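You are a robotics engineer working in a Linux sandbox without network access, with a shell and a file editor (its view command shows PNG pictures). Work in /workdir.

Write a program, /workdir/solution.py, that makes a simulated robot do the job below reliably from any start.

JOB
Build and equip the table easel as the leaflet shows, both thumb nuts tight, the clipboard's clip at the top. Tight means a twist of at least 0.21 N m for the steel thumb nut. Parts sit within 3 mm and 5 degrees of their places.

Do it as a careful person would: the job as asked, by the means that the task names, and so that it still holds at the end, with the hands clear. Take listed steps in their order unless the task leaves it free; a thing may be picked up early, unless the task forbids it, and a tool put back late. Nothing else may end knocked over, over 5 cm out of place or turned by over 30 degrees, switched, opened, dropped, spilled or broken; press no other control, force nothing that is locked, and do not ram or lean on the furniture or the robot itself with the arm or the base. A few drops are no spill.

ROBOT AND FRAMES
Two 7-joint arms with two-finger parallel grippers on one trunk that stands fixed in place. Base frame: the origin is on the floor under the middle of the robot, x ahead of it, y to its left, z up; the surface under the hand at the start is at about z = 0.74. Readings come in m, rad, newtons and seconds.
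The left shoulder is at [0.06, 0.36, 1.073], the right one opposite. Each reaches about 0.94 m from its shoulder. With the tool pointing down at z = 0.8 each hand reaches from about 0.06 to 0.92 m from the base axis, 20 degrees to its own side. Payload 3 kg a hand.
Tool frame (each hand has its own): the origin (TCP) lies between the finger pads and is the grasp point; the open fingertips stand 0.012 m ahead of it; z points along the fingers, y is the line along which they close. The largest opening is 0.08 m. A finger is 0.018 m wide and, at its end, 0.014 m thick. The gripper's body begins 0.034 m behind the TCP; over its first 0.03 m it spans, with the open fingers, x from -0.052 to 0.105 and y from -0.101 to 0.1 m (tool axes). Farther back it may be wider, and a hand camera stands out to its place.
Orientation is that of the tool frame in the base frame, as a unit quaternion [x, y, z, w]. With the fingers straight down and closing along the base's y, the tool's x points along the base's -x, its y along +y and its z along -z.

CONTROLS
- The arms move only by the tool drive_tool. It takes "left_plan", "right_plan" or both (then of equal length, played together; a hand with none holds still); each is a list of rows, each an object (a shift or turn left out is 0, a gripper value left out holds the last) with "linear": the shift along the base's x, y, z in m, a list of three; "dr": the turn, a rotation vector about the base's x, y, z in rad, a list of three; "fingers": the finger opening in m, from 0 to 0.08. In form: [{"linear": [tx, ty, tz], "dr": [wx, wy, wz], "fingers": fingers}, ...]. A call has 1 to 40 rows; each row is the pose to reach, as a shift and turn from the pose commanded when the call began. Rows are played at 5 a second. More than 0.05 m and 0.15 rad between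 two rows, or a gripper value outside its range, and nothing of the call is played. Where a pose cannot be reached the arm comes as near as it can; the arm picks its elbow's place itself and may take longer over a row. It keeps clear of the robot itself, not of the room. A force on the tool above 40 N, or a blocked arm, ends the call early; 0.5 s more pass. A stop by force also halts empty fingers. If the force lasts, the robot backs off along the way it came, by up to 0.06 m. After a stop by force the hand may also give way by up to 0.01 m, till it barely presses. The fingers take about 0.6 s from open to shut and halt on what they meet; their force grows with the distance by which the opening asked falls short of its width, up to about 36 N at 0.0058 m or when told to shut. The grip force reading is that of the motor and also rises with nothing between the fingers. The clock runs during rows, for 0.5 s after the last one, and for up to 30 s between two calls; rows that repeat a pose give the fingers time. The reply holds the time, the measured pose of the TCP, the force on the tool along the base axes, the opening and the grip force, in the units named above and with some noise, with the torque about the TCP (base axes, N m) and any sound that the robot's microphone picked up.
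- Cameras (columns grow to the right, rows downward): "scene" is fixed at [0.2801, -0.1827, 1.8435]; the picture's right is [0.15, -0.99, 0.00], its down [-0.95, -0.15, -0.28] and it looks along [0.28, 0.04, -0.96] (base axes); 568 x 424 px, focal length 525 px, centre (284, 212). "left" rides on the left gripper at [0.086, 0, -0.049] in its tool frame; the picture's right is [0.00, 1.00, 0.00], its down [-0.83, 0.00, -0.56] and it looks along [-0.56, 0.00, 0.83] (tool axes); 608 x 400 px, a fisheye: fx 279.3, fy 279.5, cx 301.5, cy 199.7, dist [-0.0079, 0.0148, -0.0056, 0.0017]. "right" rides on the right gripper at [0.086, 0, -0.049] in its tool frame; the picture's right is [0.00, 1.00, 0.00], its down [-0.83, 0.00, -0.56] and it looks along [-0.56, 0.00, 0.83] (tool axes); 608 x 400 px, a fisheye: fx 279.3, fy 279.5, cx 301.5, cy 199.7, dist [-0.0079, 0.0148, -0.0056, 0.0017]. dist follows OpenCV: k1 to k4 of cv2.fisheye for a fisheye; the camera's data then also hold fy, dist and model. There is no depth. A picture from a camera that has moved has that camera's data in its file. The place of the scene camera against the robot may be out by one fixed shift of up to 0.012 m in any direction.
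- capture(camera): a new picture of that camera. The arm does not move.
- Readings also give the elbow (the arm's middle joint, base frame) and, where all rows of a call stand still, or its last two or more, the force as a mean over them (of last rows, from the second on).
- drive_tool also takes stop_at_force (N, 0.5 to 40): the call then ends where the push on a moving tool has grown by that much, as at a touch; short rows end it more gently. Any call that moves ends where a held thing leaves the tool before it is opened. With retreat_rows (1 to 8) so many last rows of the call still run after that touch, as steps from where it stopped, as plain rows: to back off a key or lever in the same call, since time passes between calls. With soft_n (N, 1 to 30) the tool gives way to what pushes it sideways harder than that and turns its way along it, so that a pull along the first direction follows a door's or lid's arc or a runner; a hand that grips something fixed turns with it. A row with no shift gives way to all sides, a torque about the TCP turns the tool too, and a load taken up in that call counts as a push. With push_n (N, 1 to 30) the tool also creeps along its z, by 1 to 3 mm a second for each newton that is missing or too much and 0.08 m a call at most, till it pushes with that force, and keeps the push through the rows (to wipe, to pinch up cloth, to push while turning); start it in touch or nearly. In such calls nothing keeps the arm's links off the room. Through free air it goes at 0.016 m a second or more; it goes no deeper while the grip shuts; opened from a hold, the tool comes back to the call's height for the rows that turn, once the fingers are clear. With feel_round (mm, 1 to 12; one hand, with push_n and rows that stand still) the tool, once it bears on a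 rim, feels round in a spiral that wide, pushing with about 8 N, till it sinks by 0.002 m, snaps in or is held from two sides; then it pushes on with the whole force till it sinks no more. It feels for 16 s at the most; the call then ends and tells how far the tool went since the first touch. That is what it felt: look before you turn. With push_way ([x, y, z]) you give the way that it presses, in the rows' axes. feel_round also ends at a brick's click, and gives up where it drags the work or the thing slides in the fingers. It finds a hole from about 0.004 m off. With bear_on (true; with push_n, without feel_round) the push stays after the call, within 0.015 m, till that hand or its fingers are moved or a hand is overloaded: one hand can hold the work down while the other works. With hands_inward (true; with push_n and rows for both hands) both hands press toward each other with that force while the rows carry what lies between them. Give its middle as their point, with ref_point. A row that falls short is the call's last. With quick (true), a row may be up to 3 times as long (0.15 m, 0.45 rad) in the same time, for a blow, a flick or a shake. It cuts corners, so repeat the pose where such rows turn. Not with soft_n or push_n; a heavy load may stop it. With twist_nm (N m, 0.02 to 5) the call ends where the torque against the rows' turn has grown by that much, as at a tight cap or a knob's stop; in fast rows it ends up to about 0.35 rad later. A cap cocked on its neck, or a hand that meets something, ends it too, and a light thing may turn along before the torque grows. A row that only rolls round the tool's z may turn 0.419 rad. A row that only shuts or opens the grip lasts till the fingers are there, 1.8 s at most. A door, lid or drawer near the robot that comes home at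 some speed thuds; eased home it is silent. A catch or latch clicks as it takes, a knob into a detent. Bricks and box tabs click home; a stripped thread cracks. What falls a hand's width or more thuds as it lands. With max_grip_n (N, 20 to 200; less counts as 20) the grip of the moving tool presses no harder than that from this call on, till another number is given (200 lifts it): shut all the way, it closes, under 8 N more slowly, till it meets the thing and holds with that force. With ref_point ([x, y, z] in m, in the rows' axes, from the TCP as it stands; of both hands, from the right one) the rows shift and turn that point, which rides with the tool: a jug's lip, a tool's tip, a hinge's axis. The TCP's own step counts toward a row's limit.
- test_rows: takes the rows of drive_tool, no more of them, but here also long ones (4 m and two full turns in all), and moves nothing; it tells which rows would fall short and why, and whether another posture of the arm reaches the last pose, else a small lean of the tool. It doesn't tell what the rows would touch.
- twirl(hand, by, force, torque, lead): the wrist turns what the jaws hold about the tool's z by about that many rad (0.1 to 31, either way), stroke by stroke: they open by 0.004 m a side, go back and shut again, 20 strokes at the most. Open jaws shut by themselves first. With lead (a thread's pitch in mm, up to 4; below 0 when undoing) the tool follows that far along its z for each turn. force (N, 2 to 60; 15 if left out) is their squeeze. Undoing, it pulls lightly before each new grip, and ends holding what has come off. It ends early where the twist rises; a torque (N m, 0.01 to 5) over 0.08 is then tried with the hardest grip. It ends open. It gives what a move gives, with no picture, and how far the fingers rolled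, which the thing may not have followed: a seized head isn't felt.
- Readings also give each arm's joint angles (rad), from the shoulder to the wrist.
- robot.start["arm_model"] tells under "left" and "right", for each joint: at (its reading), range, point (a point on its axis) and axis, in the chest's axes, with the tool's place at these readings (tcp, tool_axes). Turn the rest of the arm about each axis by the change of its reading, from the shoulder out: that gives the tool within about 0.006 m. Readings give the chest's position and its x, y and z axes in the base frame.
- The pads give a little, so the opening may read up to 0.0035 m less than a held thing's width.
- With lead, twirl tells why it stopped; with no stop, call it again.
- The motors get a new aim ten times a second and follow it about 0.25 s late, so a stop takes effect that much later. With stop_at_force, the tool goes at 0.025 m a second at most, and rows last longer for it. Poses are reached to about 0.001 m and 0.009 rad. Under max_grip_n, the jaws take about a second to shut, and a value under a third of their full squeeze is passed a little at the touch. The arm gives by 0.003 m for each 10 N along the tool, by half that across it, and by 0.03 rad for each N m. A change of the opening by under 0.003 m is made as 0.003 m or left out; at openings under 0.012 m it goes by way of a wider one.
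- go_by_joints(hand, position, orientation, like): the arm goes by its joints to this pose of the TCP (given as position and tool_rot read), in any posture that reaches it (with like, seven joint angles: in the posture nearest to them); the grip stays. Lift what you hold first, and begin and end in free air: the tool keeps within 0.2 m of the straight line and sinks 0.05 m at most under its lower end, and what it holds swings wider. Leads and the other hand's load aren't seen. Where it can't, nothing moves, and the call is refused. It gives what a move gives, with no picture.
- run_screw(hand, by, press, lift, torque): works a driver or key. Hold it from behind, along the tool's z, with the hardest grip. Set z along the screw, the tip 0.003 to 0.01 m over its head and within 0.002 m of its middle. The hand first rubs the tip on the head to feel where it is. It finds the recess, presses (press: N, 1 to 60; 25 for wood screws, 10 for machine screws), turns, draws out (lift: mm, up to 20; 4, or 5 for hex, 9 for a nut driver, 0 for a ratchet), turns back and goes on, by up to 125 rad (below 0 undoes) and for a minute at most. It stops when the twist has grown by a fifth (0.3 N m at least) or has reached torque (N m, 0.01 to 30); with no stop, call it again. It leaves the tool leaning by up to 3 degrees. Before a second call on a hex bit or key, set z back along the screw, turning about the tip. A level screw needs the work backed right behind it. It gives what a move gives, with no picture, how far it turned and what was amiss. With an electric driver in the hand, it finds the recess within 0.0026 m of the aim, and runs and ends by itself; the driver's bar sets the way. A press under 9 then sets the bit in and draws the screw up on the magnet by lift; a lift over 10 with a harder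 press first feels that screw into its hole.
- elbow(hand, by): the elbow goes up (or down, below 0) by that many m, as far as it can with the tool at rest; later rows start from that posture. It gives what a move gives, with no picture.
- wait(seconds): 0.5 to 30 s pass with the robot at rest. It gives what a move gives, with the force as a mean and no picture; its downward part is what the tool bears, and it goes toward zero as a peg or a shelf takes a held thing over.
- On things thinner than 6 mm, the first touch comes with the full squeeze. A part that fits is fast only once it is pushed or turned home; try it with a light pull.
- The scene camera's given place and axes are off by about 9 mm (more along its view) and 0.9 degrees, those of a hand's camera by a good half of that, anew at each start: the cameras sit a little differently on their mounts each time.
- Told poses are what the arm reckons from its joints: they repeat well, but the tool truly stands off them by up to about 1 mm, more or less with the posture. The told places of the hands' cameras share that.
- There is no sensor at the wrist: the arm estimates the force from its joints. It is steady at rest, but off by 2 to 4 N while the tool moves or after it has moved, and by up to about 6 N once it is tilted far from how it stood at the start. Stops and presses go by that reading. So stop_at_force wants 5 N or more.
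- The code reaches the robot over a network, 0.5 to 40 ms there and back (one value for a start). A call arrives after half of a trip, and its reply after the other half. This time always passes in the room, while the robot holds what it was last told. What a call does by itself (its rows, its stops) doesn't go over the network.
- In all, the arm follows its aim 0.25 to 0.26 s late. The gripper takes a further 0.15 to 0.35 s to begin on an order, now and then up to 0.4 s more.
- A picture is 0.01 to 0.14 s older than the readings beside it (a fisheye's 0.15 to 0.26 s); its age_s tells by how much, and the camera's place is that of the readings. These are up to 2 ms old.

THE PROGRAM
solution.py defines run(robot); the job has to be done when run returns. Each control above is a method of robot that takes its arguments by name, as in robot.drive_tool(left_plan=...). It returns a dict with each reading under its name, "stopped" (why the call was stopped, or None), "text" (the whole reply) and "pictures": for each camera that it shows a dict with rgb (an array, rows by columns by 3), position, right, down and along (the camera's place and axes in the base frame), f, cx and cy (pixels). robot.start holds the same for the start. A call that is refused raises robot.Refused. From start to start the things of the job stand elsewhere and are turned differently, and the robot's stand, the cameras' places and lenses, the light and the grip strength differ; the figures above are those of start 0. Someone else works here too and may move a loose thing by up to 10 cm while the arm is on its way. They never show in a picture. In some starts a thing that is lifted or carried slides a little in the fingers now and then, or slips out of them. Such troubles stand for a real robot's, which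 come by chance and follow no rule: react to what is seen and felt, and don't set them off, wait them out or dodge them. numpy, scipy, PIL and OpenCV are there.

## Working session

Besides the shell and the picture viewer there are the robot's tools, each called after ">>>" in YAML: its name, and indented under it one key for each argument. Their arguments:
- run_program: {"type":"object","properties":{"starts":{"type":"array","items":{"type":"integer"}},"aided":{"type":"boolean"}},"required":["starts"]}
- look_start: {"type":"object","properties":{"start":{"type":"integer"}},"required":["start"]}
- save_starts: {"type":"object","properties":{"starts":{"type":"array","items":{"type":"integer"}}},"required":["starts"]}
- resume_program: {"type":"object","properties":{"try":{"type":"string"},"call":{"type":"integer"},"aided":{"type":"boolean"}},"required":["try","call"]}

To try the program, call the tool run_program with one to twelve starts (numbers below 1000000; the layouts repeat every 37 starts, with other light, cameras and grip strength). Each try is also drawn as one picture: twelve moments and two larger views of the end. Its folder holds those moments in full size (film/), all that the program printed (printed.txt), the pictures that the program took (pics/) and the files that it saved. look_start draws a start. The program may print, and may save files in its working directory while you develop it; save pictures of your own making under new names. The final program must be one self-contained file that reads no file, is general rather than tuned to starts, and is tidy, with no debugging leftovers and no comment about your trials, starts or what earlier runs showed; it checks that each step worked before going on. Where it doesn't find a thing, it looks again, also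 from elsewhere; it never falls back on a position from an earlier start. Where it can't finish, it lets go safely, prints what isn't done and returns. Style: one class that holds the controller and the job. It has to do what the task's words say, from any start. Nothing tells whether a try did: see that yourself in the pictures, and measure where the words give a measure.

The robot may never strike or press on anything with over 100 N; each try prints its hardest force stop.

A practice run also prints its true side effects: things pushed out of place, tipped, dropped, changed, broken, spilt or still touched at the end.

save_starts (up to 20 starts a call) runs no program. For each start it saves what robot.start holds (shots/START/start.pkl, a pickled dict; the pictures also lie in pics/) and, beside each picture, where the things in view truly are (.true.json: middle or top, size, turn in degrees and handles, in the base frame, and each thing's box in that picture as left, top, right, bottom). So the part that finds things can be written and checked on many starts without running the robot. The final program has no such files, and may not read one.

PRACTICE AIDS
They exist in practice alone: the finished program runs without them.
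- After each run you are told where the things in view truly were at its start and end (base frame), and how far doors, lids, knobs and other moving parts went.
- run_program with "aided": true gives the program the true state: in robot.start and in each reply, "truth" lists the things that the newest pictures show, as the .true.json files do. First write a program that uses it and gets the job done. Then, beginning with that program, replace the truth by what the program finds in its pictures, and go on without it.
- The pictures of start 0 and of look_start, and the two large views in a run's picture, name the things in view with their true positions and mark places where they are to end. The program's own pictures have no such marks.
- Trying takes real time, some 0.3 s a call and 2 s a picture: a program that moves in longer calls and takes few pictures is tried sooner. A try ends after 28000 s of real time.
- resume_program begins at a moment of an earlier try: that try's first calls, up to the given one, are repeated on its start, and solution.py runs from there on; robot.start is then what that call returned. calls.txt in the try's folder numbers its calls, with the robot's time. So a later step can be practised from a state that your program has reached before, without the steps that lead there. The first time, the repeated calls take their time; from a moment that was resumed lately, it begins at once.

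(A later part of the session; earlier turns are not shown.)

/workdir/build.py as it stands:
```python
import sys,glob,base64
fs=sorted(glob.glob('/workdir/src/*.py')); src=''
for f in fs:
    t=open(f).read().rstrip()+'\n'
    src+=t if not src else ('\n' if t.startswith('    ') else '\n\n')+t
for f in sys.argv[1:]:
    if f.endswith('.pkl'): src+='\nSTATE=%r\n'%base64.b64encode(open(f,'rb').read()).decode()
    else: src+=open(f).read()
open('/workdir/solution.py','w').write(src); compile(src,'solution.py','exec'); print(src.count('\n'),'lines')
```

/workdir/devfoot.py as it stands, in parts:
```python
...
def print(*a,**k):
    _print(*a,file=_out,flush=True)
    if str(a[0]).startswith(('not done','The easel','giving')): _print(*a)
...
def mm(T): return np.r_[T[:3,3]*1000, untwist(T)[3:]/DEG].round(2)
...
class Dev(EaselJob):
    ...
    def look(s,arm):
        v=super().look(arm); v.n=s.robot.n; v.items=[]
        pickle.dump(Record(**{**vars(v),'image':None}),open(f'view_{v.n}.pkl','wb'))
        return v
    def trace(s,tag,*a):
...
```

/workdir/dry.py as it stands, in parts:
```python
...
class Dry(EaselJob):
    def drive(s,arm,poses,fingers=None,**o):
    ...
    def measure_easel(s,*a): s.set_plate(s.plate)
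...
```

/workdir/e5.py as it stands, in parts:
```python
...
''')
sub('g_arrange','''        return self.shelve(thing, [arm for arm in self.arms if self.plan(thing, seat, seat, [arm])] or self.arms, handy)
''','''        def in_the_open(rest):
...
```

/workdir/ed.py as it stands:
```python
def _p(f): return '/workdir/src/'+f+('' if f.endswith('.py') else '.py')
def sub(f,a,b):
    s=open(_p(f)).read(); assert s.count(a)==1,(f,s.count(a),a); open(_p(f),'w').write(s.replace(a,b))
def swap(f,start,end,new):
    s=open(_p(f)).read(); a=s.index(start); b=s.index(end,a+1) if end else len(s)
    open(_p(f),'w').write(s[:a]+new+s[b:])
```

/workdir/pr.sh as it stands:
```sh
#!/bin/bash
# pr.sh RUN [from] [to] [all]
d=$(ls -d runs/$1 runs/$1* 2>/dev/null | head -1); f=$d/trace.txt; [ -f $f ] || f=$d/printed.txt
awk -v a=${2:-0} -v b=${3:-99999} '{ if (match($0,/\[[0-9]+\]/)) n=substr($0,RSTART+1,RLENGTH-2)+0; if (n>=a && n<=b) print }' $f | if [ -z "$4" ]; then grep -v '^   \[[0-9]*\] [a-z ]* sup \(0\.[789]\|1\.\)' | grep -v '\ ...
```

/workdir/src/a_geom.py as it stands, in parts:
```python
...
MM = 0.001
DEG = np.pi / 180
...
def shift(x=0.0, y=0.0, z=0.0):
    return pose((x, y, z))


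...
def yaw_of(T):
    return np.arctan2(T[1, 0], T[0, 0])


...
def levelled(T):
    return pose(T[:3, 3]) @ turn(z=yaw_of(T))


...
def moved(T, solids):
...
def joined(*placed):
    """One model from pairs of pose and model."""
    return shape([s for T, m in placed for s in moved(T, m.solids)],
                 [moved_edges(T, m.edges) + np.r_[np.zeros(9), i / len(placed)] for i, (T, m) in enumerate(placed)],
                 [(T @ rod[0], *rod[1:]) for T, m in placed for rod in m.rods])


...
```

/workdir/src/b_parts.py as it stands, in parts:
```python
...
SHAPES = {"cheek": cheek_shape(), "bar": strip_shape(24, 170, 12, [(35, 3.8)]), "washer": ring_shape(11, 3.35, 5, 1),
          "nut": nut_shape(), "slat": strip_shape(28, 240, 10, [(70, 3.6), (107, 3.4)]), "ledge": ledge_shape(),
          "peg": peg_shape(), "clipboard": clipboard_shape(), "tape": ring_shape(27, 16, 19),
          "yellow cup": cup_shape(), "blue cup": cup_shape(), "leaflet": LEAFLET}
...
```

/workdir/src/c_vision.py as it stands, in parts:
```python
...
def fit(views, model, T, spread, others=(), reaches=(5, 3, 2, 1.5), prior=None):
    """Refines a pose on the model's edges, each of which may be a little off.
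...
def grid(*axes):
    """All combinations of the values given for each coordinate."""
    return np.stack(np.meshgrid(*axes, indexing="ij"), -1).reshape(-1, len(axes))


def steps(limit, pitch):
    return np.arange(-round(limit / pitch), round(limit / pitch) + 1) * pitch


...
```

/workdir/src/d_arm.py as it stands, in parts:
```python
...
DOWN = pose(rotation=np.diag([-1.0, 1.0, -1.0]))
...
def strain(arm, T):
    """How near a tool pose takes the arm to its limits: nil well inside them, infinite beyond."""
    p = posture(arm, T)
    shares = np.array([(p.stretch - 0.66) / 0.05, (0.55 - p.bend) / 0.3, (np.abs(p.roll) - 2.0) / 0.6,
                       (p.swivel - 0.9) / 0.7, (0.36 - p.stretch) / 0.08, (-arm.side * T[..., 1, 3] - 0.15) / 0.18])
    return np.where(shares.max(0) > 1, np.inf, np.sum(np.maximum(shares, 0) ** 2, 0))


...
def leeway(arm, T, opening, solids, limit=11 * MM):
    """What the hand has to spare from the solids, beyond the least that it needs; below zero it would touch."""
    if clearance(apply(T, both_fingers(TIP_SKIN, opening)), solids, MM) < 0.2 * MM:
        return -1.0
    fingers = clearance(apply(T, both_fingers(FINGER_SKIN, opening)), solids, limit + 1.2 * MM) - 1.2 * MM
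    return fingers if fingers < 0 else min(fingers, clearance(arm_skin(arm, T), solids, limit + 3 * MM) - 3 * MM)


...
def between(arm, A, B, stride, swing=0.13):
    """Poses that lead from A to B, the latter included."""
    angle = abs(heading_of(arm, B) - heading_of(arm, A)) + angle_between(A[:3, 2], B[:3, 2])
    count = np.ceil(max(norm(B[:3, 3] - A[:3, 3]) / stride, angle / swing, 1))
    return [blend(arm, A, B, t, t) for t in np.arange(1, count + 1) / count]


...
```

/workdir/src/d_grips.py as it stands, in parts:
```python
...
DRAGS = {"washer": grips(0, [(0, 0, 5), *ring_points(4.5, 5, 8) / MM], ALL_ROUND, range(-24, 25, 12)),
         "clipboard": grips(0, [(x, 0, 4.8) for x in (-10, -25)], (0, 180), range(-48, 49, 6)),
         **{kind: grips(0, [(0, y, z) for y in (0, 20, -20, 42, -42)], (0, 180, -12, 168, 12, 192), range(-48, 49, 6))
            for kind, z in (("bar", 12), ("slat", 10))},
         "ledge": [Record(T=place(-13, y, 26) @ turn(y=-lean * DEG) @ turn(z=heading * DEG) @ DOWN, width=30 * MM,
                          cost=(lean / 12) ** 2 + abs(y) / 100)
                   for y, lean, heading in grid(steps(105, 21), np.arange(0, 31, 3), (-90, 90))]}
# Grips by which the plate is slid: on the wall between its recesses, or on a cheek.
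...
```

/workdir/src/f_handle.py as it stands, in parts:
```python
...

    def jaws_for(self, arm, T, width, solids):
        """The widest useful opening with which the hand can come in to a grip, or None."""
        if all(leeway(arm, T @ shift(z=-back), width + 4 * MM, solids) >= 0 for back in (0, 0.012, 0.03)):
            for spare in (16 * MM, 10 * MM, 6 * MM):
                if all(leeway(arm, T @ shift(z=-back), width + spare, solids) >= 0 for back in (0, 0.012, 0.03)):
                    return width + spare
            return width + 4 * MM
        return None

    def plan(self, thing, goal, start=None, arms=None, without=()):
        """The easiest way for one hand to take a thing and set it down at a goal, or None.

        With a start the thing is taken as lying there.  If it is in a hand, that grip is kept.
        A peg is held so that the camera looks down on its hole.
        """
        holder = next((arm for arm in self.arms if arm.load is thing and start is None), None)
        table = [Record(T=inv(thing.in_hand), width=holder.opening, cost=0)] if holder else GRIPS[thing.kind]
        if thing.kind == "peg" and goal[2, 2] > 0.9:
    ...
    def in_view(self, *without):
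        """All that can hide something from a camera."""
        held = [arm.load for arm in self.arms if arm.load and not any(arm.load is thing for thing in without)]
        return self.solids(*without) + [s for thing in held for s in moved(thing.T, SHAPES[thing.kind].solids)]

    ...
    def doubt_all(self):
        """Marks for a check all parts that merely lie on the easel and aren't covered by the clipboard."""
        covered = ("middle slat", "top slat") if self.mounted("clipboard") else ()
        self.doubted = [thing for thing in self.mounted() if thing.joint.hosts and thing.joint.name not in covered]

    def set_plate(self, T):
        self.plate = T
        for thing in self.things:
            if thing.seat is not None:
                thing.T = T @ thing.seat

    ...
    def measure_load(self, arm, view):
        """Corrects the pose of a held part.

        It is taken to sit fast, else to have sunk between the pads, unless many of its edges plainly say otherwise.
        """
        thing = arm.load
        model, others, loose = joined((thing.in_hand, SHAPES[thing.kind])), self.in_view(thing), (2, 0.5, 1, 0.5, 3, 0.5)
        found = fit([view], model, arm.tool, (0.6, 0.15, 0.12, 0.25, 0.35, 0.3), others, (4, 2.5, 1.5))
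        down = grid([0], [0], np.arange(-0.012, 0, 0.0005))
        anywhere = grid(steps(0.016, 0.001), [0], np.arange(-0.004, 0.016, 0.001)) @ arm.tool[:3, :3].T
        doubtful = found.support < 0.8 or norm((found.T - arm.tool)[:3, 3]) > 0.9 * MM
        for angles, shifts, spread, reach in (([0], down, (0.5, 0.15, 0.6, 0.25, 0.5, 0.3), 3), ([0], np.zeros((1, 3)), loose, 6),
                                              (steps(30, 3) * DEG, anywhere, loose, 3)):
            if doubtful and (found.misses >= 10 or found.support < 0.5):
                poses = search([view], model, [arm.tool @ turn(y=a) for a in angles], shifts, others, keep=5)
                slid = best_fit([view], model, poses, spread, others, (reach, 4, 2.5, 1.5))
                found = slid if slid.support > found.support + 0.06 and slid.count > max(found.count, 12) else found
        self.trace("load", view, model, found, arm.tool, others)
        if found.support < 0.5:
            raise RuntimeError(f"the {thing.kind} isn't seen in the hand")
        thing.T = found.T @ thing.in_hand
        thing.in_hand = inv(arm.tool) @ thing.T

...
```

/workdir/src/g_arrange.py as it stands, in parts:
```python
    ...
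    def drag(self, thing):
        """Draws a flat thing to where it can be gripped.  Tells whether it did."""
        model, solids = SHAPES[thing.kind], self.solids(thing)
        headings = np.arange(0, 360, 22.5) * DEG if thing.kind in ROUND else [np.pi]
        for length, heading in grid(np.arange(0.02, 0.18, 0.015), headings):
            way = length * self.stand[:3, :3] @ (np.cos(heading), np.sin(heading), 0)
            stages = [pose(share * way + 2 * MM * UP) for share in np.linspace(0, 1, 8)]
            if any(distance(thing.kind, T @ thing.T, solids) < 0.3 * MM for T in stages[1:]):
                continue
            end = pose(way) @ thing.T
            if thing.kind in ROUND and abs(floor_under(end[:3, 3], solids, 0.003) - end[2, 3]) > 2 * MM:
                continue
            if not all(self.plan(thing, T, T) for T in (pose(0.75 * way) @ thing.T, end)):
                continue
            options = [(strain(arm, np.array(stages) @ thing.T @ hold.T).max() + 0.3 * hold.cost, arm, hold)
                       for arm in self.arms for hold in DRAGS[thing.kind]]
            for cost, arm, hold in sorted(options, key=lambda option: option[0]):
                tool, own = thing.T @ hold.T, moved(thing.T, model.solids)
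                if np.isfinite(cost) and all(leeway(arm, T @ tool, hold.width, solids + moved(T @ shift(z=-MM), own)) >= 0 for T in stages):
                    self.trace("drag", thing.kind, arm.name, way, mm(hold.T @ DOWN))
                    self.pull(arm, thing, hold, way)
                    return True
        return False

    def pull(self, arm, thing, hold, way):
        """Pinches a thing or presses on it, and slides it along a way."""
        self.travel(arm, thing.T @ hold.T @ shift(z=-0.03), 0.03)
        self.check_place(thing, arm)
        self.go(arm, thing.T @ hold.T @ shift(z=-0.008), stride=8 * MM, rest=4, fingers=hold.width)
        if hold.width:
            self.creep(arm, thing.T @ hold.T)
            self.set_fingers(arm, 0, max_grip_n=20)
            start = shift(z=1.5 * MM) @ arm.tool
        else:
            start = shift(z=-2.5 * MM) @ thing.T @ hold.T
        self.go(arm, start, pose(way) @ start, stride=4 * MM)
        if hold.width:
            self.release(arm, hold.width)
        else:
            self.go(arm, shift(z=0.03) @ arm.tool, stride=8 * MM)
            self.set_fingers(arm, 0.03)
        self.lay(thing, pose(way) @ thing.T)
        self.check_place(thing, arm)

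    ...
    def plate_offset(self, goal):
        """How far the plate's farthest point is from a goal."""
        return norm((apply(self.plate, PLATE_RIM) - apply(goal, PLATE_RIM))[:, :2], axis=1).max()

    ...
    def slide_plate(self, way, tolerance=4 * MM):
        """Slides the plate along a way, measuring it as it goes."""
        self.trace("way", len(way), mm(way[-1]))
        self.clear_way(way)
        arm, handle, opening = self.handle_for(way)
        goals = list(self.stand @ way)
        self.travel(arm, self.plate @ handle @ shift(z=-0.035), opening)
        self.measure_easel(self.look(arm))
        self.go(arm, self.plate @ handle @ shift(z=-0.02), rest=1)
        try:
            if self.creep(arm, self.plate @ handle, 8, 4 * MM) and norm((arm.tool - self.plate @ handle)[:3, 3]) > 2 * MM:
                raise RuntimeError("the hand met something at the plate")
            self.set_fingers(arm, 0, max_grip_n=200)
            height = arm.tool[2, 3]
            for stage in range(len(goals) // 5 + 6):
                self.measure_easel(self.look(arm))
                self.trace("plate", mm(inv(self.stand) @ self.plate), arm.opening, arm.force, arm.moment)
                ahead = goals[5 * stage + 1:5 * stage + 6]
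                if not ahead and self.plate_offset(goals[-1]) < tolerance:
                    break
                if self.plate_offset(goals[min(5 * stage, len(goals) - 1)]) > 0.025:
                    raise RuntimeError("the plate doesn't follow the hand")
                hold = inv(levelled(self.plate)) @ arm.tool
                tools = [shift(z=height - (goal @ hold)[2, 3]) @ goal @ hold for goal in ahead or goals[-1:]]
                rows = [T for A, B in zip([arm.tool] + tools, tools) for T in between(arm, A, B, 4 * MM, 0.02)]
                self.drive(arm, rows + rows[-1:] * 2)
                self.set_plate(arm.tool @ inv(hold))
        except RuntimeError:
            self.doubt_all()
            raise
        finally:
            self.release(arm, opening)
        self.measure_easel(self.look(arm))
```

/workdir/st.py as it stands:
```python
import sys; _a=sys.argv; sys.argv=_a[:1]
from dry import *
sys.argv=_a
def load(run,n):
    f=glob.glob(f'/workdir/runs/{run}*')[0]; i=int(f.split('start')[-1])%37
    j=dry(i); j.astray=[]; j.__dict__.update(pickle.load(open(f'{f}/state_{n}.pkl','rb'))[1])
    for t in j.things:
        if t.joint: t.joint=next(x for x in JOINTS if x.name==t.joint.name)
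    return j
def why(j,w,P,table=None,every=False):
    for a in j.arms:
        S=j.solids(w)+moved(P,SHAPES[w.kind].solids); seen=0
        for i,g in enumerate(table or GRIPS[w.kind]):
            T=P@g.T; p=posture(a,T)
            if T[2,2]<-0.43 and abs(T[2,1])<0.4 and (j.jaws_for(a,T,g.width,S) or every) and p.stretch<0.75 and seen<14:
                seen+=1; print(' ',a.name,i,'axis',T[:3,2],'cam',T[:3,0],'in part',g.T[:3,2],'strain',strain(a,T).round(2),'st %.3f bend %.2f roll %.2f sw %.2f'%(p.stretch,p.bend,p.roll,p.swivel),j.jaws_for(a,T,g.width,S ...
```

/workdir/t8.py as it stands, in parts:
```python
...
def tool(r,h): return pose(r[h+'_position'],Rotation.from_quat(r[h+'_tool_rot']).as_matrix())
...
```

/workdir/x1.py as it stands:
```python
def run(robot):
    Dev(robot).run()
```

```bash
cd /workdir; sed -n '/^def fit(/,/^def calibrate/p' src/c_vision.py; grep -n "in_hand" src/*.py | cut -c1-170
```

```text
def fit(views, model, T, spread, others=(), reaches=(5, 3, 2, 1.5), prior=None):
    """Refines a pose on the model's edges, each of which may be a little off.

    The spread is the prior's, in mm and degrees about the model's axes.  The pose is that which the
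    first view sees; the other views may be a little out of place.
    """
    prior = T if prior is None else prior
    spread = np.r_[in_units(spread), np.full(3 * len(views) - 3, VIEW_ERROR)]
    slips = np.zeros((len(views), 3))
    result = Record(T=T, support=0.0, count=0, misses=0, doubt=spread[:6])
    for reach in reaches:
        rows = []
        for i, view in enumerate(views):
            seen_at = pose(slips[i]) @ T
            edges = visible_edges(view, model, seen_at, others)
            if len(edges):
                points, slopes, offsets, weights = measure_edges(view, edges, reach)
                J = np.c_[jacobian(points, slopes, seen_at), np.kron(np.eye(len(views))[i, 1:], slopes)]
                rows.append((J, offsets, weights, norm(slopes, axis=1), edges[:, 9] + 1j * i))
        if not rows:
            return result
        J, offsets, weights, scales, labels = (np.concatenate(column) for column in zip(*rows))
        own = (labels[:, None] == np.unique(labels)) * scales[:, None]
        error = np.r_[untwist(inv(prior) @ T), slips[1:].ravel(), np.zeros(own.shape[1])]
        step, doubt = solve(np.c_[J, own], offsets, weights, error, np.r_[spread, np.full(own.shape[1], EDGE_ERROR)], max(0.4, reach / 4))
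        step = step[:len(spread)]
        T = T @ twist(step[:6])
        slips[1:] += step[6:].reshape(-1, 3)
        agree = (np.abs(offsets - J @ step) < np.hypot(0.7, 1.5 * EDGE_ERROR * scales)) * np.minimum(1, 3 * weights)
        result = Record(T=T, support=agree.mean(), count=agree.sum(), misses=np.sum(1 - agree), doubt=doubt[:6])
    return result


def grid(*axes):
    """All combinations of the values given for each coordinate."""
    return np.stack(np.meshgrid(*axes, indexing="ij"), -1).reshape(-1, len(axes))


def steps(limit, pitch):
    return np.arange(-round(limit / pitch), round(limit / pitch) + 1) * pitch


def search(views, model, poses, shifts, others=(), width=1.5, keep=3, plain=0.25):
    """Tries each pose with each shift and gives those whose edges stand out most; a contrast beyond the plain one adds little."""
    found = []
    for T in poses:
        total, count = np.zeros(len(shifts)), 0
        for view in views:
            edges = visible_edges(view, model, T, others)
            edges = edges[::1 + len(edges) // 150]
            if len(edges):
                _, normals, sign = edge_normals(view, edges)
                pixels = project(view, edges[:, :3] + shifts[:, None])
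                size, level = contrast(*(sample(view.image, pixels + k * width * normals) for k in (-1, 1)), sign)
                total += np.tanh(size / level / plain).sum(1)
                count += len(edges)
        found.append((total.max() / (count + 5), pose(shifts[total.argmax()]) @ T))
    return [T for _, T in sorted(found, key=lambda item: -item[0])[:keep]]


def best_fit(views, model, poses, spread, others=(), reaches=(3, 2, 1.5)):
    return max((fit(views, model, T, spread, others, reaches) for T in poses), key=lambda result: result.support)


def plan_picture(view, xs, ys, z):
    """The view's colours on a level grid, and where they are valid."""
    points = grid(xs, ys, [z])
    pixels = project(view, points)
    valid = in_frame(view, pixels) & ~hidden(view.T[:3, 3], points, view.blinds, 2 * MM)
    return sample(view.image, pixels).reshape(len(xs), len(ys), 3), valid.reshape(len(xs), len(ys))


def plate_guess(views, z):
    """The middle of the bluest-green patch of the plate's size."""
    pitch = 8 * MM
    xs, ys = np.arange(0.35, 1.1, pitch), np.arange(-0.6, 0.5, pitch)
    total = np.zeros((len(xs), len(ys)))
    for view in views:
        colours, valid = plan_picture(view, xs, ys, z)
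        red, green, blue = np.moveaxis(np.log(colours + 10), -1, 0)
        teal = (green + blue) / 2 - red
        total += np.clip(teal - np.median(teal[valid]), -0.2, 0.4) * valid
    total = cv2.blur(total, (round(0.32 / pitch), round(0.236 / pitch)))
    i, j = np.unravel_index(total.argmax(), total.shape)
    return shift(xs[i], ys[j], z) @ place(-6, 38)


def calibrate(views, T, others):
src/d_arm.py:110:        T = about(T[:3, 3], align((T @ arm.load.in_hand)[:3, 2], unit((mean @ arm.load.in_hand)[:3, 2]))) @ T
src/e_control.py:35:                arm.load.T = arm.tool @ arm.load.in_hand
src/e_control.py:85:        return min(room, distance(arm.load.kind, T @ arm.load.in_hand, solids, limit)) if arm.load else room
src/f_handle.py:19:        table = [Record(T=inv(thing.in_hand), width=holder.opening, cost=0)] if holder else GRIPS[thing.kind]
src/f_handle.py:101:        model, others, loose = joined((thing.in_hand, SHAPES[thing.kind])), self.in_view(thing), (2, 0.5, 1, 0.5, 3, 0.5)
src/f_handle.py:115:        thing.T = found.T @ thing.in_hand
src/f_handle.py:116:        thing.in_hand = inv(arm.tool) @ thing.T
src/f_handle.py:220:        thing.in_hand = inv(arm.tool) @ thing.T
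src/f_handle.py:221:        thing.in_hand[1, 3] = inv(grip.T)[1, 3]
src/f_handle.py:229:        return goal @ inv(arm.load.in_hand)
```

```bash
cd /workdir; cat > e9.py <<'EOF'
from ed import *
# anchor
sub('f_handle','''        It is taken to sit fast, else to have sunk between the pads, unless many of its edges plainly say otherwise.
''','''        It is taken to sit as it was caught, else to have sunk between the pads, unless many of its edges plainly say otherwise.
''')
sub('f_handle','joined((thing.in_hand, SHAPES[thing.kind])), self.in_view(thing), (2, 0.5','joined((thing.caught, SHAPES[thing.kind])), self.in_view(thing), (2, 0.5')
sub('f_handle','        found = fit([view], model, arm.tool, (0.6, 0.15','        found = fast = fit([view], model, arm.tool, (0.6, 0.15')
sub('f_handle','''        thing.T = found.T @ thing.in_hand
        thing.in_hand = inv(arm.tool) @ thing.T
''','''        thing.T = found.T @ thing.caught
        thing.in_hand = inv(arm.tool) @ thing.T
        if found is not fast:
            thing.caught = thing.in_hand
''')
sub('f_handle','''        thing.in_hand = inv(arm.tool) @ thing.T
        thing.in_hand[1, 3]''','''        thing.caught = thing.in_hand = inv(arm.tool) @ thing.T
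        thing.in_hand[1, 3]''')
# release margin
swap('f_handle','    def jaws_for','    def plan(','''    def jaws_for(self, arm, T, width, solids):
        """The widest useful opening with which the hand can come in to a grip, even a little too low; or None."""
        def free(spare, low=0.0):
            return all(leeway(arm, shift(z=-low) @ T @ shift(z=-back), width + spare, solids) >= 0 for back in (0, 0.012, 0.03))

        if not free(4 * MM):
            return None
        lows = (0, 2.5 * MM) if free(4 * MM, 2.5 * MM) else (0,)
        return width + next((spare for spare in (16 * MM, 10 * MM, 6 * MM) if all(free(spare, low) for low in lows)), 4 * MM)

''')
# partial drags
swap('g_arrange','            options = [(strain(arm, np.array(stages)','    def pull(','''            for count in (8, 6, 4):
                grasp = self.hold_for(thing, stages[:count], solids)
                if grasp:
                    self.trace("drag", thing.kind, grasp[0].name, way * (count - 1) / 7, mm(grasp[1].T @ DOWN))
                    self.pull(*grasp, thing, way * (count - 1) / 7)
                    return True
        return False

    def hold_for(self, thing, stages, solids):
        """The hand and the hold with which a thing is best dragged through some shifts, or None."""
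        own = moved(shift(z=-MM) @ thing.T, SHAPES[thing.kind].solids)
        options = [(strain(arm, np.array(stages) @ thing.T @ hold.T).max() + 0.3 * hold.cost, arm, hold)
                   for arm in self.arms for hold in DRAGS[thing.kind]]
        for cost, arm, hold in sorted(options, key=lambda option: option[0]):
            if np.isfinite(cost) and all(leeway(arm, T @ thing.T @ hold.T, hold.width, solids + moved(T, own)) >= 0 for T in stages):
                return arm, hold
        return None

''')
sub('g_arrange','def pull(self, arm, thing, hold, way)','def pull(self, arm, hold, thing, way)')
sub('g_arrange','''        """Draws a flat thing to where it can be gripped.  Tells whether it did."""
        model, solids = SHAPES[thing.kind], self.solids(thing)
''','''        """Draws a flat thing toward where it can be gripped, as far as one hold goes.  Tells whether it did."""
        solids = self.solids(thing)
''')
# plate
swap('g_arrange','            height = arm.tool[2, 3]\n','        except RuntimeError:\n            self.doubt_all()','''            self.lead_plate(arm, goals, tolerance)
''')
sub('g_arrange','''        """Slides the plate along a way, measuring it as it goes."""''','''        """Takes hold of the plate and slides it along a way."""''')
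s=open('src/g_arrange.py').read().rstrip()+'''

    def lead_plate(self, arm, goals, tolerance):
        """Leads the gripped plate through the goals in short stages, measuring it after each, as it turns a little in the grip."""
        height, caught = arm.tool[2, 3], inv(self.plate) @ arm.tool
        reached = stalled = 0
        while stalled < 6:
            self.measure_easel(self.look(arm))
            self.trace("plate", mm(inv(self.stand) @ self.plate), arm.opening, arm.force, arm.moment)
            offsets, hold = [self.plate_offset(goal) for goal in goals], inv(levelled(self.plate)) @ arm.tool
            if offsets[-1] < tolerance or min(offsets) > 0.025 or abs(yaw_of(hold @ inv(caught))) > 30 * DEG:
                break
            stalled = 0 if np.argmin(offsets) > reached else stalled + 1
            reached = max(reached, np.argmin(offsets))
            tools = [shift(z=height - (goal @ hold)[2, 3]) @ goal @ hold for goal in goals[reached + 1:reached + 4] or goals[-1:]]
            rows = [T for A, B in zip([arm.tool] + tools, tools) for T in between(arm, A, B, 4 * MM, 0.02)]
            self.drive(arm, rows + rows[-1:] * 2)
            self.set_plate(arm.tool @ inv(hold))
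        if self.plate_offset(goals[-1]) > 0.02:
            raise RuntimeError("the plate doesn't follow the hand")
'''
open('src/g_arrange.py','w').write(s)
sub('d_grips','grid(steps(105, 21), np.arange(0, 31, 3), (-90, 90))','grid(steps(110, 22), np.arange(0, 37, 3), (-90, 90))')
EOF
python e9.py; python build.py devfoot.py x1.py; cat > t.py <<'EOF'
from st import *
import dry as D
j=load('028_start62',563); j.restored=['slat']
D.VERB=True
j.c0=time.process_time()
j.run(); print(j.log)
EOF
python t.py 2>&1 | cut -c1-400
```

```text
2251 lines
  ledge t=57 cpu=8 ['drag ledge l [-54.   0.]', 'drag ledge l [-50.   0.]', 'ledg:l']
  left peg t=88 cpu=13 ['peg:r']
  right peg t=107 cpu=16 ['peg:r']
  clipboard t=172 cpu=25 ['drag clipboard r [-35.   0.]', 'shelve clipboard r [-120 -355    0]', 'clip:r', 'clip:r']
  tape t=223 cpu=39 ['PLATE [-35.  -55.   -2.5]', 'by r [ -40 -164    5] 0.066', 'tape:r']
  yellow cup t=272 cpu=47 ['PLATE [0. 0. 0.]', 'by r [ -40 -164    5] 0.066', 'yell:r']
  blue cup t=303 cpu=53 ['blue:r']
The easel is built and equipped.
[]
```

```bash
cd /workdir; ls runs/028_start58/state*; ./pr.sh 028_start58 | grep -n "^==\|trouble\|way \|handle" | head -30; python build.py devfoot.py x1.py runs/028_start62/state_563.pkl
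```

```text
runs/028_start58/state_130.pkl
runs/028_start58/state_139.pkl
runs/028_start58/state_154.pkl
runs/028_start58/state_168.pkl
runs/028_start58/state_188.pkl
runs/028_start58/state_44.pkl
runs/028_start58/state_94.pkl
10:== [44] t=102 cpu=28 found
11: [44] way 18 [-85. -25. 0. 0. 0. 40.]
17:trouble: the peg isn't where it was
20:== [94] t=188 cpu=39 found
21: [94] way 18 [-85. -25. 0. 0. 0. 40.]
23: [109] handle right [ -40. -164. 3.68 -7.85 7.85 89.75] 0.18
26:trouble: the plate doesn't follow the hand
29:trouble: the cheek isn't where it was
32:== [130] t=265 cpu=52 found
34:trouble: the cheek isn't where it was
37:== [139] t=286 cpu=58 found
38:== [154] t=320 cpu=65 left cheek TRUE d=[ 0.8 0.5 -1. ] tilt 0 vs 0
39:== [168] t=353 cpu=72 right cheek TRUE d=[-0.1 -0.4 -1.6] tilt 0 vs 0
42:== [188] t=398 cpu=82 found
44: [203] way 30 [-100. -10. 0. 0. 0. 75.]
46: [218] handle right [ 10. -70. 56.64 -0. -20. -0. ] 0.113
49:trouble: the plate doesn't follow the hand
51: [230] way 28 [-100. -10. 0. 0. 0. 75.]
53: [246] handle right [ 10. -70. 56.64 -0. -20. -0. ] 0.113
56:trouble: the plate doesn't follow the hand
58: [258] way 23 [-110. -5. 0. 0. 0. 67.5]
59: [258] handle right [ 10. -70. 56.64 -0. -20. -0. ] 0.116
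62:trouble: the plate doesn't follow the hand
64: [269] way 22 [-110. -5. 0. 0. 0. 67.5]
65: [269] handle right [ 10. -70. 56.64 -0. -20. -0. ] 0.118
68:trouble: the plate doesn't follow the hand
70: [280] way 21 [-110. -5. 0. 0. 0. 67.5]
71: [280] handle right [ 10. -70. 56.64 -0. -20. -0. ] 0.118
74:trouble: the plate doesn't follow the hand
76: [291] way 21 [-110. -5. 0. 0. 0. 67.5]
2253 lines
```

>>> resume_program:
  try: "028_start62"
  call: 563
  aided: true

```text
start 62: the program ran to its end; ended at 1646 s after 230 calls; force stops 0; side effects: none; picture: runs/029_start62/film.png
truly, at the start (base frame, m): black clamp bar middle [0.745, 0.15, 0.765], turned -90.0 degrees; lipped easel ledge middle [0.93, 0.15, 0.773], turned -90.0 degrees; easel cheek middle [0.74, -0.485, 0.802], turned 180.0 degrees; easel slat middle [0.805, 0.15, 0.764], turned -90.0 degrees; red stop peg middle [0.817, -0.367, 0.763], turned -114.0 degrees; nylon washer middle [0.767, 0.069, 0.751], turned -178.0 degrees; blue water cup middle [0.628, 0.276, 0.772], turned 75.0 degrees; easel cheek middle [0.67, -0.485, 0.802], turned 180.0 degrees; easel slat middle [0.866, 0.15, 0.764], turned -90.0 degrees; red stop peg middle [0.636, -0.372, 0.763], turned 24.0 degrees; nylon washer middle [0.672, -0.044, 0.751], turned 53.0 degrees; yellow water cup middle [0.662, 0.178, 0.772], turned -104.0 degrees; green low-tack tape middle [0.665, 0.06, 0.758], turned -90.0 degrees; sketch clipboard middle [0.87, -0.485, 0.771], turned -90.0 degrees; steel thumb nut middle [0.655, -0.135, 0.757], turned -90.0 degrees; steel thumb nut middle [0.607, -0.18, 0.752], turned 105.0 degrees
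truly, at the end (base frame, m): black clamp bar middle [0.928, -0.127, 0.787], turned -90.0 degrees; lipped easel ledge middle [0.735, -0.128, 0.809], turned -90.0 degrees; easel cheek middle [0.835, -0.057, 0.802], turned -90.0 degrees; easel slat middle [0.798, -0.128, 0.823], turned -90.0 degrees; red stop peg middle [0.857, -0.019, 0.855], turned -163.0 degrees; nylon washer middle [0.928, -0.092, 0.795], turned 126.0 degrees; blue water cup middle [0.628, 0.276, 0.772], turned 74.0 degrees; easel cheek middle [0.835, -0.197, 0.801], turned -90.0 degrees; easel slat middle [0.86, -0.127, 0.845], turned 90.0 degrees; red stop peg middle [0.842, 0.087, 0.756], turned 37.0 degrees; yellow water cup middle [0.662, 0.178, 0.772], turned -105.0 degrees; green low-tack tape middle [0.647, 0.077, 0.758], turned -84.0 degrees; sketch clipboard middle [0.87, -0.485, 0.771], turned -90.0 degrees; steel thumb nut middle [0.928, -0.162, 0.806], turned -4.0 degrees; steel thumb nut middle [0.928, -0.092, 0.806], turned 48.0 degrees
giving up: a step failed too often
not done: right peg, clipboard, tape, yellow cup, blue cup
```

```bash
cd /workdir; ./pr.sh 029_start62 | uniq | head -90
```

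```text
 [563] drag ledge left [-0.05 0. 0. ] [-13. 110. 26. 21.17 -21.17 -88.18]
 [573] ledge sup 0.44 n 85 d [ 1.96 -0.03 -2.18 0.96 0.34 1.84] 
trouble: the ledge isn't where it was
 [573] recover
 [580] found ledge [ 60.87 276.97 -6.42 -0.14 -0.49 1.48] 1.0 296 TRUE d=[ 1. -0.3 -1. ] tilt 0 vs 1
== [580] t=1229 cpu=11 found
 [580] drag ledge left [-0.06 0. 0. ] [-13. 110. 26. 11.77 -11.77 -89.44]
 [589] ledge sup 0.15 n 33 d [ 1. 3.4 1.33 0.7 -5.17 0.73] 
trouble: the ledge isn't where it was
 [589] recover
 [596] found ledge [ 0.4 277.56 -6.37 -0.03 0.15 2.12] 0.83 336 TRUE d=[ 0.7 -0.7 -0.9] tilt 0 vs 0
== [596] t=1267 cpu=20 found
 [605] cheek sup 0.67 n 8 d [-0.18 -0.16 0.02 0.1 -0.02 -0.03] 
== [612] t=1298 cpu=26 ledge TRUE d=[ 0.4 -0.2 -1.3] tilt 20 vs 20
 [628] step [-0.5 -0.15 9.3 -0.15 -0.21 0.16] [-1.1 0.3 -0.1]
 [630] step [ 0.66 -0.66 8.43 0. 0.11 -0.46] [-1. 0.8 0. ]
 [632] step [-0.53 0.3 7.01 -0.13 -0.09 0.2 ] [-1.7 -0.9 0.1]
 [634] step [-0.16 -0.2 5.84 0.29 0.07 0.03] [-0.4 0.1 -0.4]
 [636] step [-0.05 0.55 4.39 0.29 0.07 0.03] [-1.5 0.6 -0.9]
 [638] step [-0.14 -0.31 3.23 -0.19 0.12 0.03] [-1.3 0.4 -1. ]
 [640] step [ 0.28 -0.09 1.29 -0.38 -0.38 -0.16] [-1.3 1.1 -0.2]
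 [642] step [0.25 0.09 1.11 0.29 0.07 0.03] [-1.5 0.5 -0.7]
== [645] t=1349 cpu=33 left peg TRUE d=[ 1.8 0.3 -0.1] tilt 20 vs 20
 [654] load sup 0.67 n 16 d [ 2.27 -0.02 0.21 -0.1 -0.06 0. ] 
 [662] step [-0.43 -0.22 10.95 0.03 -0.08 0.01] [-0.3 -0.1 2.6]
 [664] step [-0.16 -0.23 8.19 0.03 -0.08 0.01] [-1.1 0.5 3. ]
 [666] slat sup 0.57 n 28 d [-0.22 -0.01 -0.1 -0.73 0.02 0.43] 
 [668] slat sup 0.58 n 31 d [ 0.3 -0.07 0.02 -0.07 0.02 0.19] 
 [668] load sup 0.67 n 16 d [ 2.16 0. 0.19 -0.06 -0.05 0. ] 
 [670] tip sup 0.62 n 29 d [ 0.67 0.11 -0.01 3.53 0. 0.54] 
 [670] step [ 0.9 -0.55 9.89 -0.6 -0.17 -0.21] [-0.5 -0.3 1.8]
 [672] slat sup 0.54 n 27 d [-0.18 -0.2 0. -0.17 0.04 0.53] 
 [674] slat sup 0.53 n 28 d [ 0.45 -0.01 0.03 -0.03 0.03 0.24] 
 [676] tip sup 0.43 n 20 d [ 0.68 0.14 -0.01 3.17 -0.04 0.5 ] 
 [676] step [ 0.81 0.18 9.95 0.1 -0.03 0. ] [-1.3 0.2 1. ]
 [678] slat sup 0.47 n 24 d [-0.47 -0.04 0.01 -0.01 0.05 0.51] 
trouble: the top slat isn't seen in its place
 [678] recover
 [681] shelve peg right [ -43.33 -236.33 -16. 0. 0. -0. ] [ -0.64 2.24 24.33 -0.18 -0.07 104.95]
 [688] recover
 [691] slat sup 0.26 n 42 d [ 1.9 0.34 1.8 -0.44 -0.26 1.7 ] 
 [693] slat sup 0.45 n 147 d [ 3.12 0.96 -1.21 0.9 2.93 3.02] 
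trouble: the top slat doesn't sit in its place
 [699] closer slat sup 0.67 n 114 d [-0. 0. 0. 0. 0. 0.] 
 [701] found slat [ 25.69 -0.49 71.94 28.41 -2.29 -168.97] 0.81 287 TRUE d=[ 0.1 -0.8 -0.9] tilt 20 vs 19
 [705] found peg [ 9.16 105.43 68.19 31.16 0.04 -177.24] 0.89 79 TRUE d=[0.5 0.1 0.8] tilt 20 vs 20
== [705] t=1461 cpu=69 found
 [730] easel sup 0.64 n 214 d [-0.13 0.28 0.32 0.08 -0.07 0.23] 
 [730] slat sup 0.28 n 24 d [-0.16 -1.27 0.26 -0.15 -0.02 0.2 ] 
trouble: the top slat isn't seen in its place
 [730] recover
 [732] shelve peg right [-163.33 111.67 -16. 0. 0. -0. ] [ 0.01 -0.47 26.18 9.46 -9.38 89.59]
 [739] recover
 [753] step [-0.45 -0.16 9.34 -0.13 0.15 0. ] [-2.3 1.6 -2. ]
 [755] step [ 0.84 -0.56 9.01 -0.13 0.15 0. ] [-2.1 0.9 -2. ]
 [757] step [-0.11 0.72 6.88 0.26 -0.3 0. ] [-2.2 1.5 -0.9]
 [759] step [ 0.14 -0.43 5.85 -0.13 0.15 0. ] [-1.4 2. -1.5]
 [761] step [ 0.32 0.43 4.07 0.17 -0.23 0.01] [-1.3 0.3 -1.7]
 [763] step [-0.23 -0.1 3.2 -0.16 0.16 -0.01] [-0.6 1. -1.3]
 [765] step [-0.61 -0.2 2.26 -0.16 0.16 -0.01] [-0.7 1.6 -1.3]
 [767] step [ 0.01 0.11 0.5 0.17 -0.23 0.01] [-0.3 0.8 -1.6]
 [773] peg sup 0.32 n 16 d [-1.68 -0.21 0.46 -0.08 0.12 -0. ] 
trouble: the peg isn't where it was
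 [773] recover
 [782] found peg [ 8.28 225.9 -8.56 42.08 82.52 -42.2 ] 0.82 65 TRUE d=[ 0.7 0.3 -0.1] tilt 90 vs 90
== [782] t=1599 cpu=95 found
trouble: the right peg is out of reach wherever the plate stands
 [782] recover
trouble: the right peg is out of reach wherever the plate stands
 [783] recover
trouble: the right peg is out of reach wherever the plate stands
 [784] recover
trouble: the right peg is out of reach wherever the plate stands
 [785] recover
trouble: the right peg is out of reach wherever the plate stands
 [786] recover
trouble: the right peg is out of reach wherever the plate stands
 [787] recover
trouble: the right peg is out of reach wherever the plate stands
 [788] recover
trouble: the right peg is out of reach wherever the plate stands
 [789] recover
trouble: the right peg is out of reach wherever the plate stands
giving up: a step failed too often
 [790] recover
 [792] recover
not done: right peg, clipboard, tape, yellow cup, blue cup
```

View /workdir/runs/029_start62/film.png

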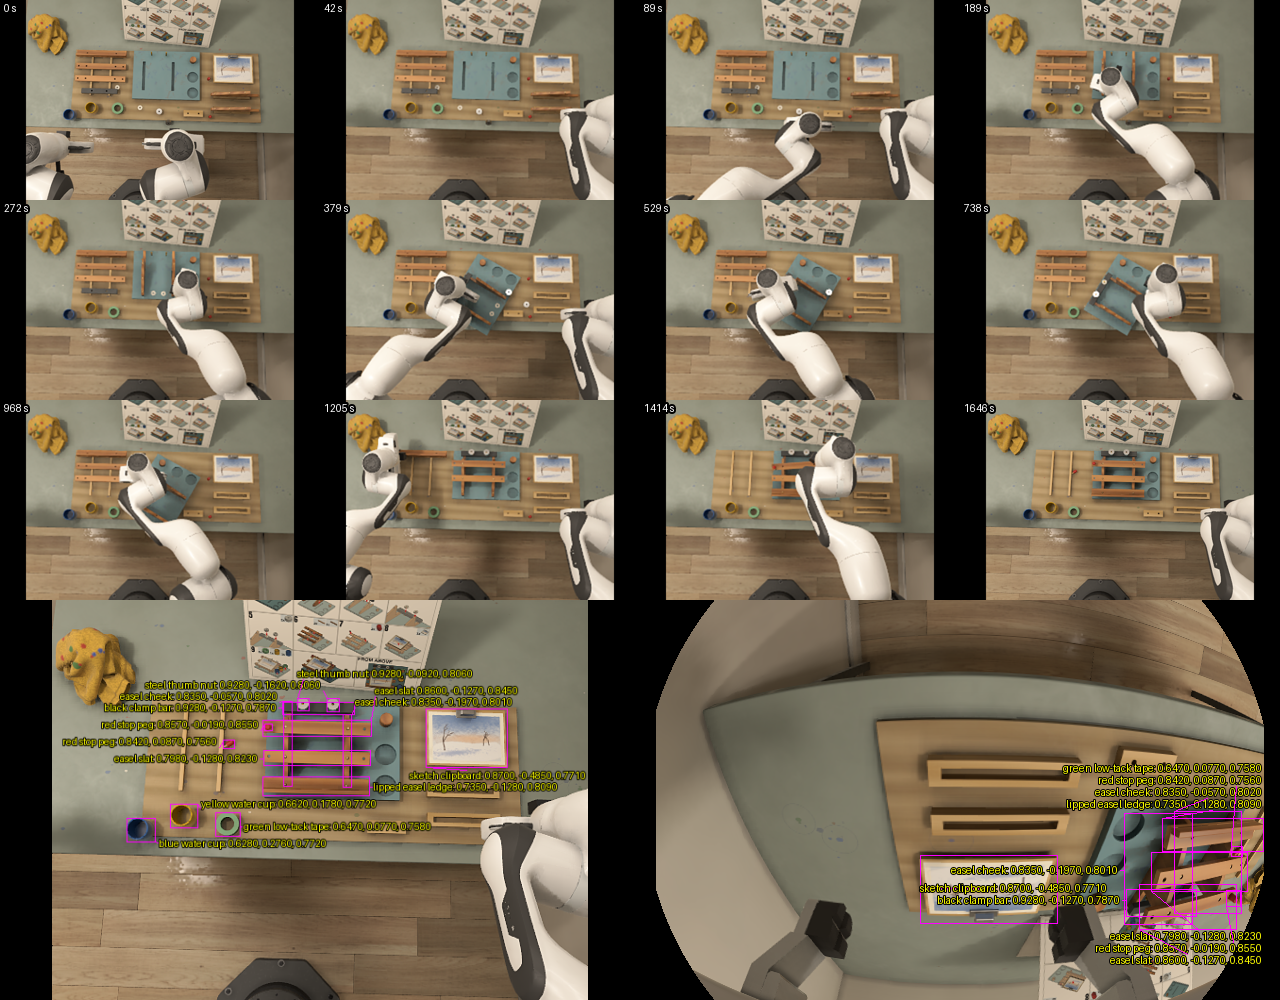

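```bash
cd /workdir; ./pr.sh 029_start62 645 680 all; cat sv.py; python sv.py 029_start62 654 659 661 665 666 668 
```

```text
 [645] easel sup 0.80 n 244 d [-0.05 0.21 -0.45 0.1 0.19 0.04] 
 [645] peg sup 0.81 n 30 d [-0.19 0.07 0.3 0.11 0.02 -0. ] 
 [645] sits [-0.19 0.07 0.3 0.11 0.02 -0. ]
 [645] slat sup 0.95 n 82 d [-0.11 -0.1 -0.08 0.11 -0.19 -0.15] 
 [645] sits [-0.95 -0.59 -0.67 0.35 -0.31 -0.31]
== [645] t=1349 cpu=33 left peg TRUE d=[ 1.8 0.3 -0.1] tilt 20 vs 20
 [647] peg sup 0.88 n 42 d [-0.88 0.58 0.48 -0.34 -0.17 0. ] 
 [652] load sup 0.84 n 20 d [-0.42 -0.04 -0.06 0.03 0.04 -0. ] 
 [654] easel sup 0.83 n 726 d [-0.2 0.2 0.31 -0.14 0.08 -0.11] 
 [654] slat sup 0.85 n 46 d [ 0.23 -0.25 -0.04 -0.1 -0.02 -0.21] 
 [654] load sup 0.67 n 16 d [ 2.27 -0.02 0.21 -0.1 -0.06 0. ] 
 [654] error [ 1.32 -2.93 2.17 0.1 0.09 -0. ]
 [656] easel sup 0.82 n 717 d [ 0.35 0.06 0.21 0.02 0.05 -0.14] 
 [656] slat sup 0.80 n 41 d [ 0.11 -0.14 0.04 -0.04 -0.01 -0.03] 
 [656] load sup 0.84 n 20 d [ 2.33 -0.02 0.21 -0.09 -0.06 0. ] 
 [656] error [-0.64 -0.37 0.27 0.11 0.03 -0. ]
 [658] easel sup 0.80 n 701 d [0.11 0.08 0.21 0. 0.02 0.02] 
 [658] slat sup 0.83 n 43 d [ 0.11 -0.34 -0.01 -0.16 0.01 -0.09] 
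 [658] load sup 0.75 n 18 d [ 2.28 -0.02 0.21 -0.1 -0.06 0. ] 
 [658] error [ 0.46 -0.77 0.18 0.09 0.02 -0. ]
 [660] easel sup 0.79 n 698 d [ 0.09 -0.02 -0.46 -0.01 0.01 0. ] 
 [660] slat sup 0.86 n 45 d [-0. -0.2 0.02 -0.08 0.03 -0.02] 
 [660] load sup 0.80 n 19 d [ 2.33 -0.02 0.21 -0.1 -0.07 0. ] 
 [660] error [ 0.51 0. 0.36 0.1 0.01 -0. ]
 [662] tip sup 0.88 n 43 d [ 0.03 0.04 0.02 1.04 -0.02 0.05] 
 [662] step [-0.43 -0.22 10.95 0.03 -0.08 0.01] [-0.3 -0.1 2.6]
 [664] tip sup 0.89 n 41 d [ 0.2 0.66 0.11 7.04 -0.01 0.58] 
 [664] step [-0.16 -0.23 8.19 0.03 -0.08 0.01] [-1.1 0.5 3. ]
 [666] easel sup 0.73 n 639 d [-0.24 0.08 0.12 -0. 0.05 0.01] 
 [666] slat sup 0.57 n 28 d [-0.22 -0.01 -0.1 -0.73 0.02 0.43] 
 [666] load sup 0.79 n 19 d [ 2.3 -0.04 0.21 -0.09 -0.06 0. ] 
 [666] error [-1.34 0.25 -0.09 0.09 -0.05 0. ]
 [668] easel sup 0.76 n 665 d [ 0.03 -0.06 0.2 0.01 -0.01 0.01] 
 [668] slat sup 0.58 n 31 d [ 0.3 -0.07 0.02 -0.07 0.02 0.19] 
 [668] load sup 0.67 n 16 d [ 2.16 0. 0.19 -0.06 -0.05 0. ] 
 [668] error [-0.23 0.26 0.56 0.09 -0.08 0. ]
 [670] tip sup 0.62 n 29 d [ 0.67 0.11 -0.01 3.53 0. 0.54] 
 [670] step [ 0.9 -0.55 9.89 -0.6 -0.17 -0.21] [-0.5 -0.3 1.8]
 [672] easel sup 0.71 n 610 d [-0.09 -0.23 -0.17 -0.1 -0.07 0.07] 
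 [672] slat sup 0.54 n 27 d [-0.18 -0.2 0. -0.17 0.04 0.53] 
 [672] load sup 0.71 n 17 d [ 2.26 -0.02 0.2 -0.09 -0.04 0. ] 
 [672] error [-1.17 -0.8 -0.29 -0.54 -0.06 -0. ]
 [674] easel sup 0.75 n 650 d [ 0.2 0.13 0.12 0.08 0.05 -0.08] 
 [674] slat sup 0.53 n 28 d [ 0.45 -0.01 0.03 -0.03 0.03 0.24] 
 [674] load sup 0.75 n 18 d [ 2.27 -0.03 0.2 -0.09 -0.05 0. ] 
 [674] error [ 0.15 0.33 0.26 0.1 -0.03 0. ]
 [676] tip sup 0.43 n 20 d [ 0.68 0.14 -0.01 3.17 -0.04 0.5 ] 
 [676] step [ 0.81 0.18 9.95 0.1 -0.03 0. ] [-1.3 0.2 1. ]
 [678] easel sup 0.73 n 621 d [-0.08 0.15 -0.09 0. 0.05 0.02] 
 [678] slat sup 0.47 n 24 d [-0.47 -0.04 0.01 -0.01 0.05 0.51] 
trouble: the top slat isn't seen in its place
 [678] recover
 [680] load sup 0.71 n 17 d [ 2.3 -0.02 0.21 -0.08 -0.06 0. ] 
# usage: sv.py run_folder n1 n2 ... [s=scale] [c=cols] [z] (z = centre crop)
from dev import *
import sys
f=glob.glob(f'runs/{sys.argv[1]}*')[0]; opts=dict(a.split('=') for a in sys.argv[2:] if '=' in a); ns=[int(a) for a in sys.argv[2:] if a.isdigit()]
caps=[r for n,kw,r in readlog(f) if n=='capture']; allv=sorted(int(x.split('_')[-1][:-4]) for x in glob.glob(f+'/view_*.pkl')); ims=[]
for n in ns:
    v=pickle.load(open(f'{f}/view_{n}.pkl','rb')); v.image=make_view(list(caps[allv.index(n)]['pictures'].values())[0]).image
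    s=float(opts.get('s',1.25)); im=draw(v,[] if 'raw' in sys.argv else v.items,scale=s,gain=1.1)
    if 'z' in opts: z=int(opts['z']); cy=int(opts.get('y',200)); im=im[int(max(0,cy-z*0.75)*s):int((cy+z*0.75)*s),int((306-z)*s):int((306+z)*s)].copy()
    cv2.putText(im,str(n),(5,22),0,0.8,(0,255,255),2); ims.append(im)
tile(ims,int(opts.get('c',2)))Traceback (most recent call last):
  File "/workdir/sv.py", line 7, in <module>
    v=pickle.load(open(f'{f}/view_{n}.pkl','rb')); v.image=make_view(list(caps[allv.index(n)]['pictures'].values())[0]).image
                  ~~~~^^^^^^^^^^^^^^^^^^^^^^^^^^
FileNotFoundError: [Errno 2] No such file or directory: 'runs/029_start62/view_659.pkl'
```

```bash
cd /workdir; python sv.py 029_start62 647 652 654 660 662 664 s=2.5 z=120 y=170 c=2
```

```text
(no output)
```

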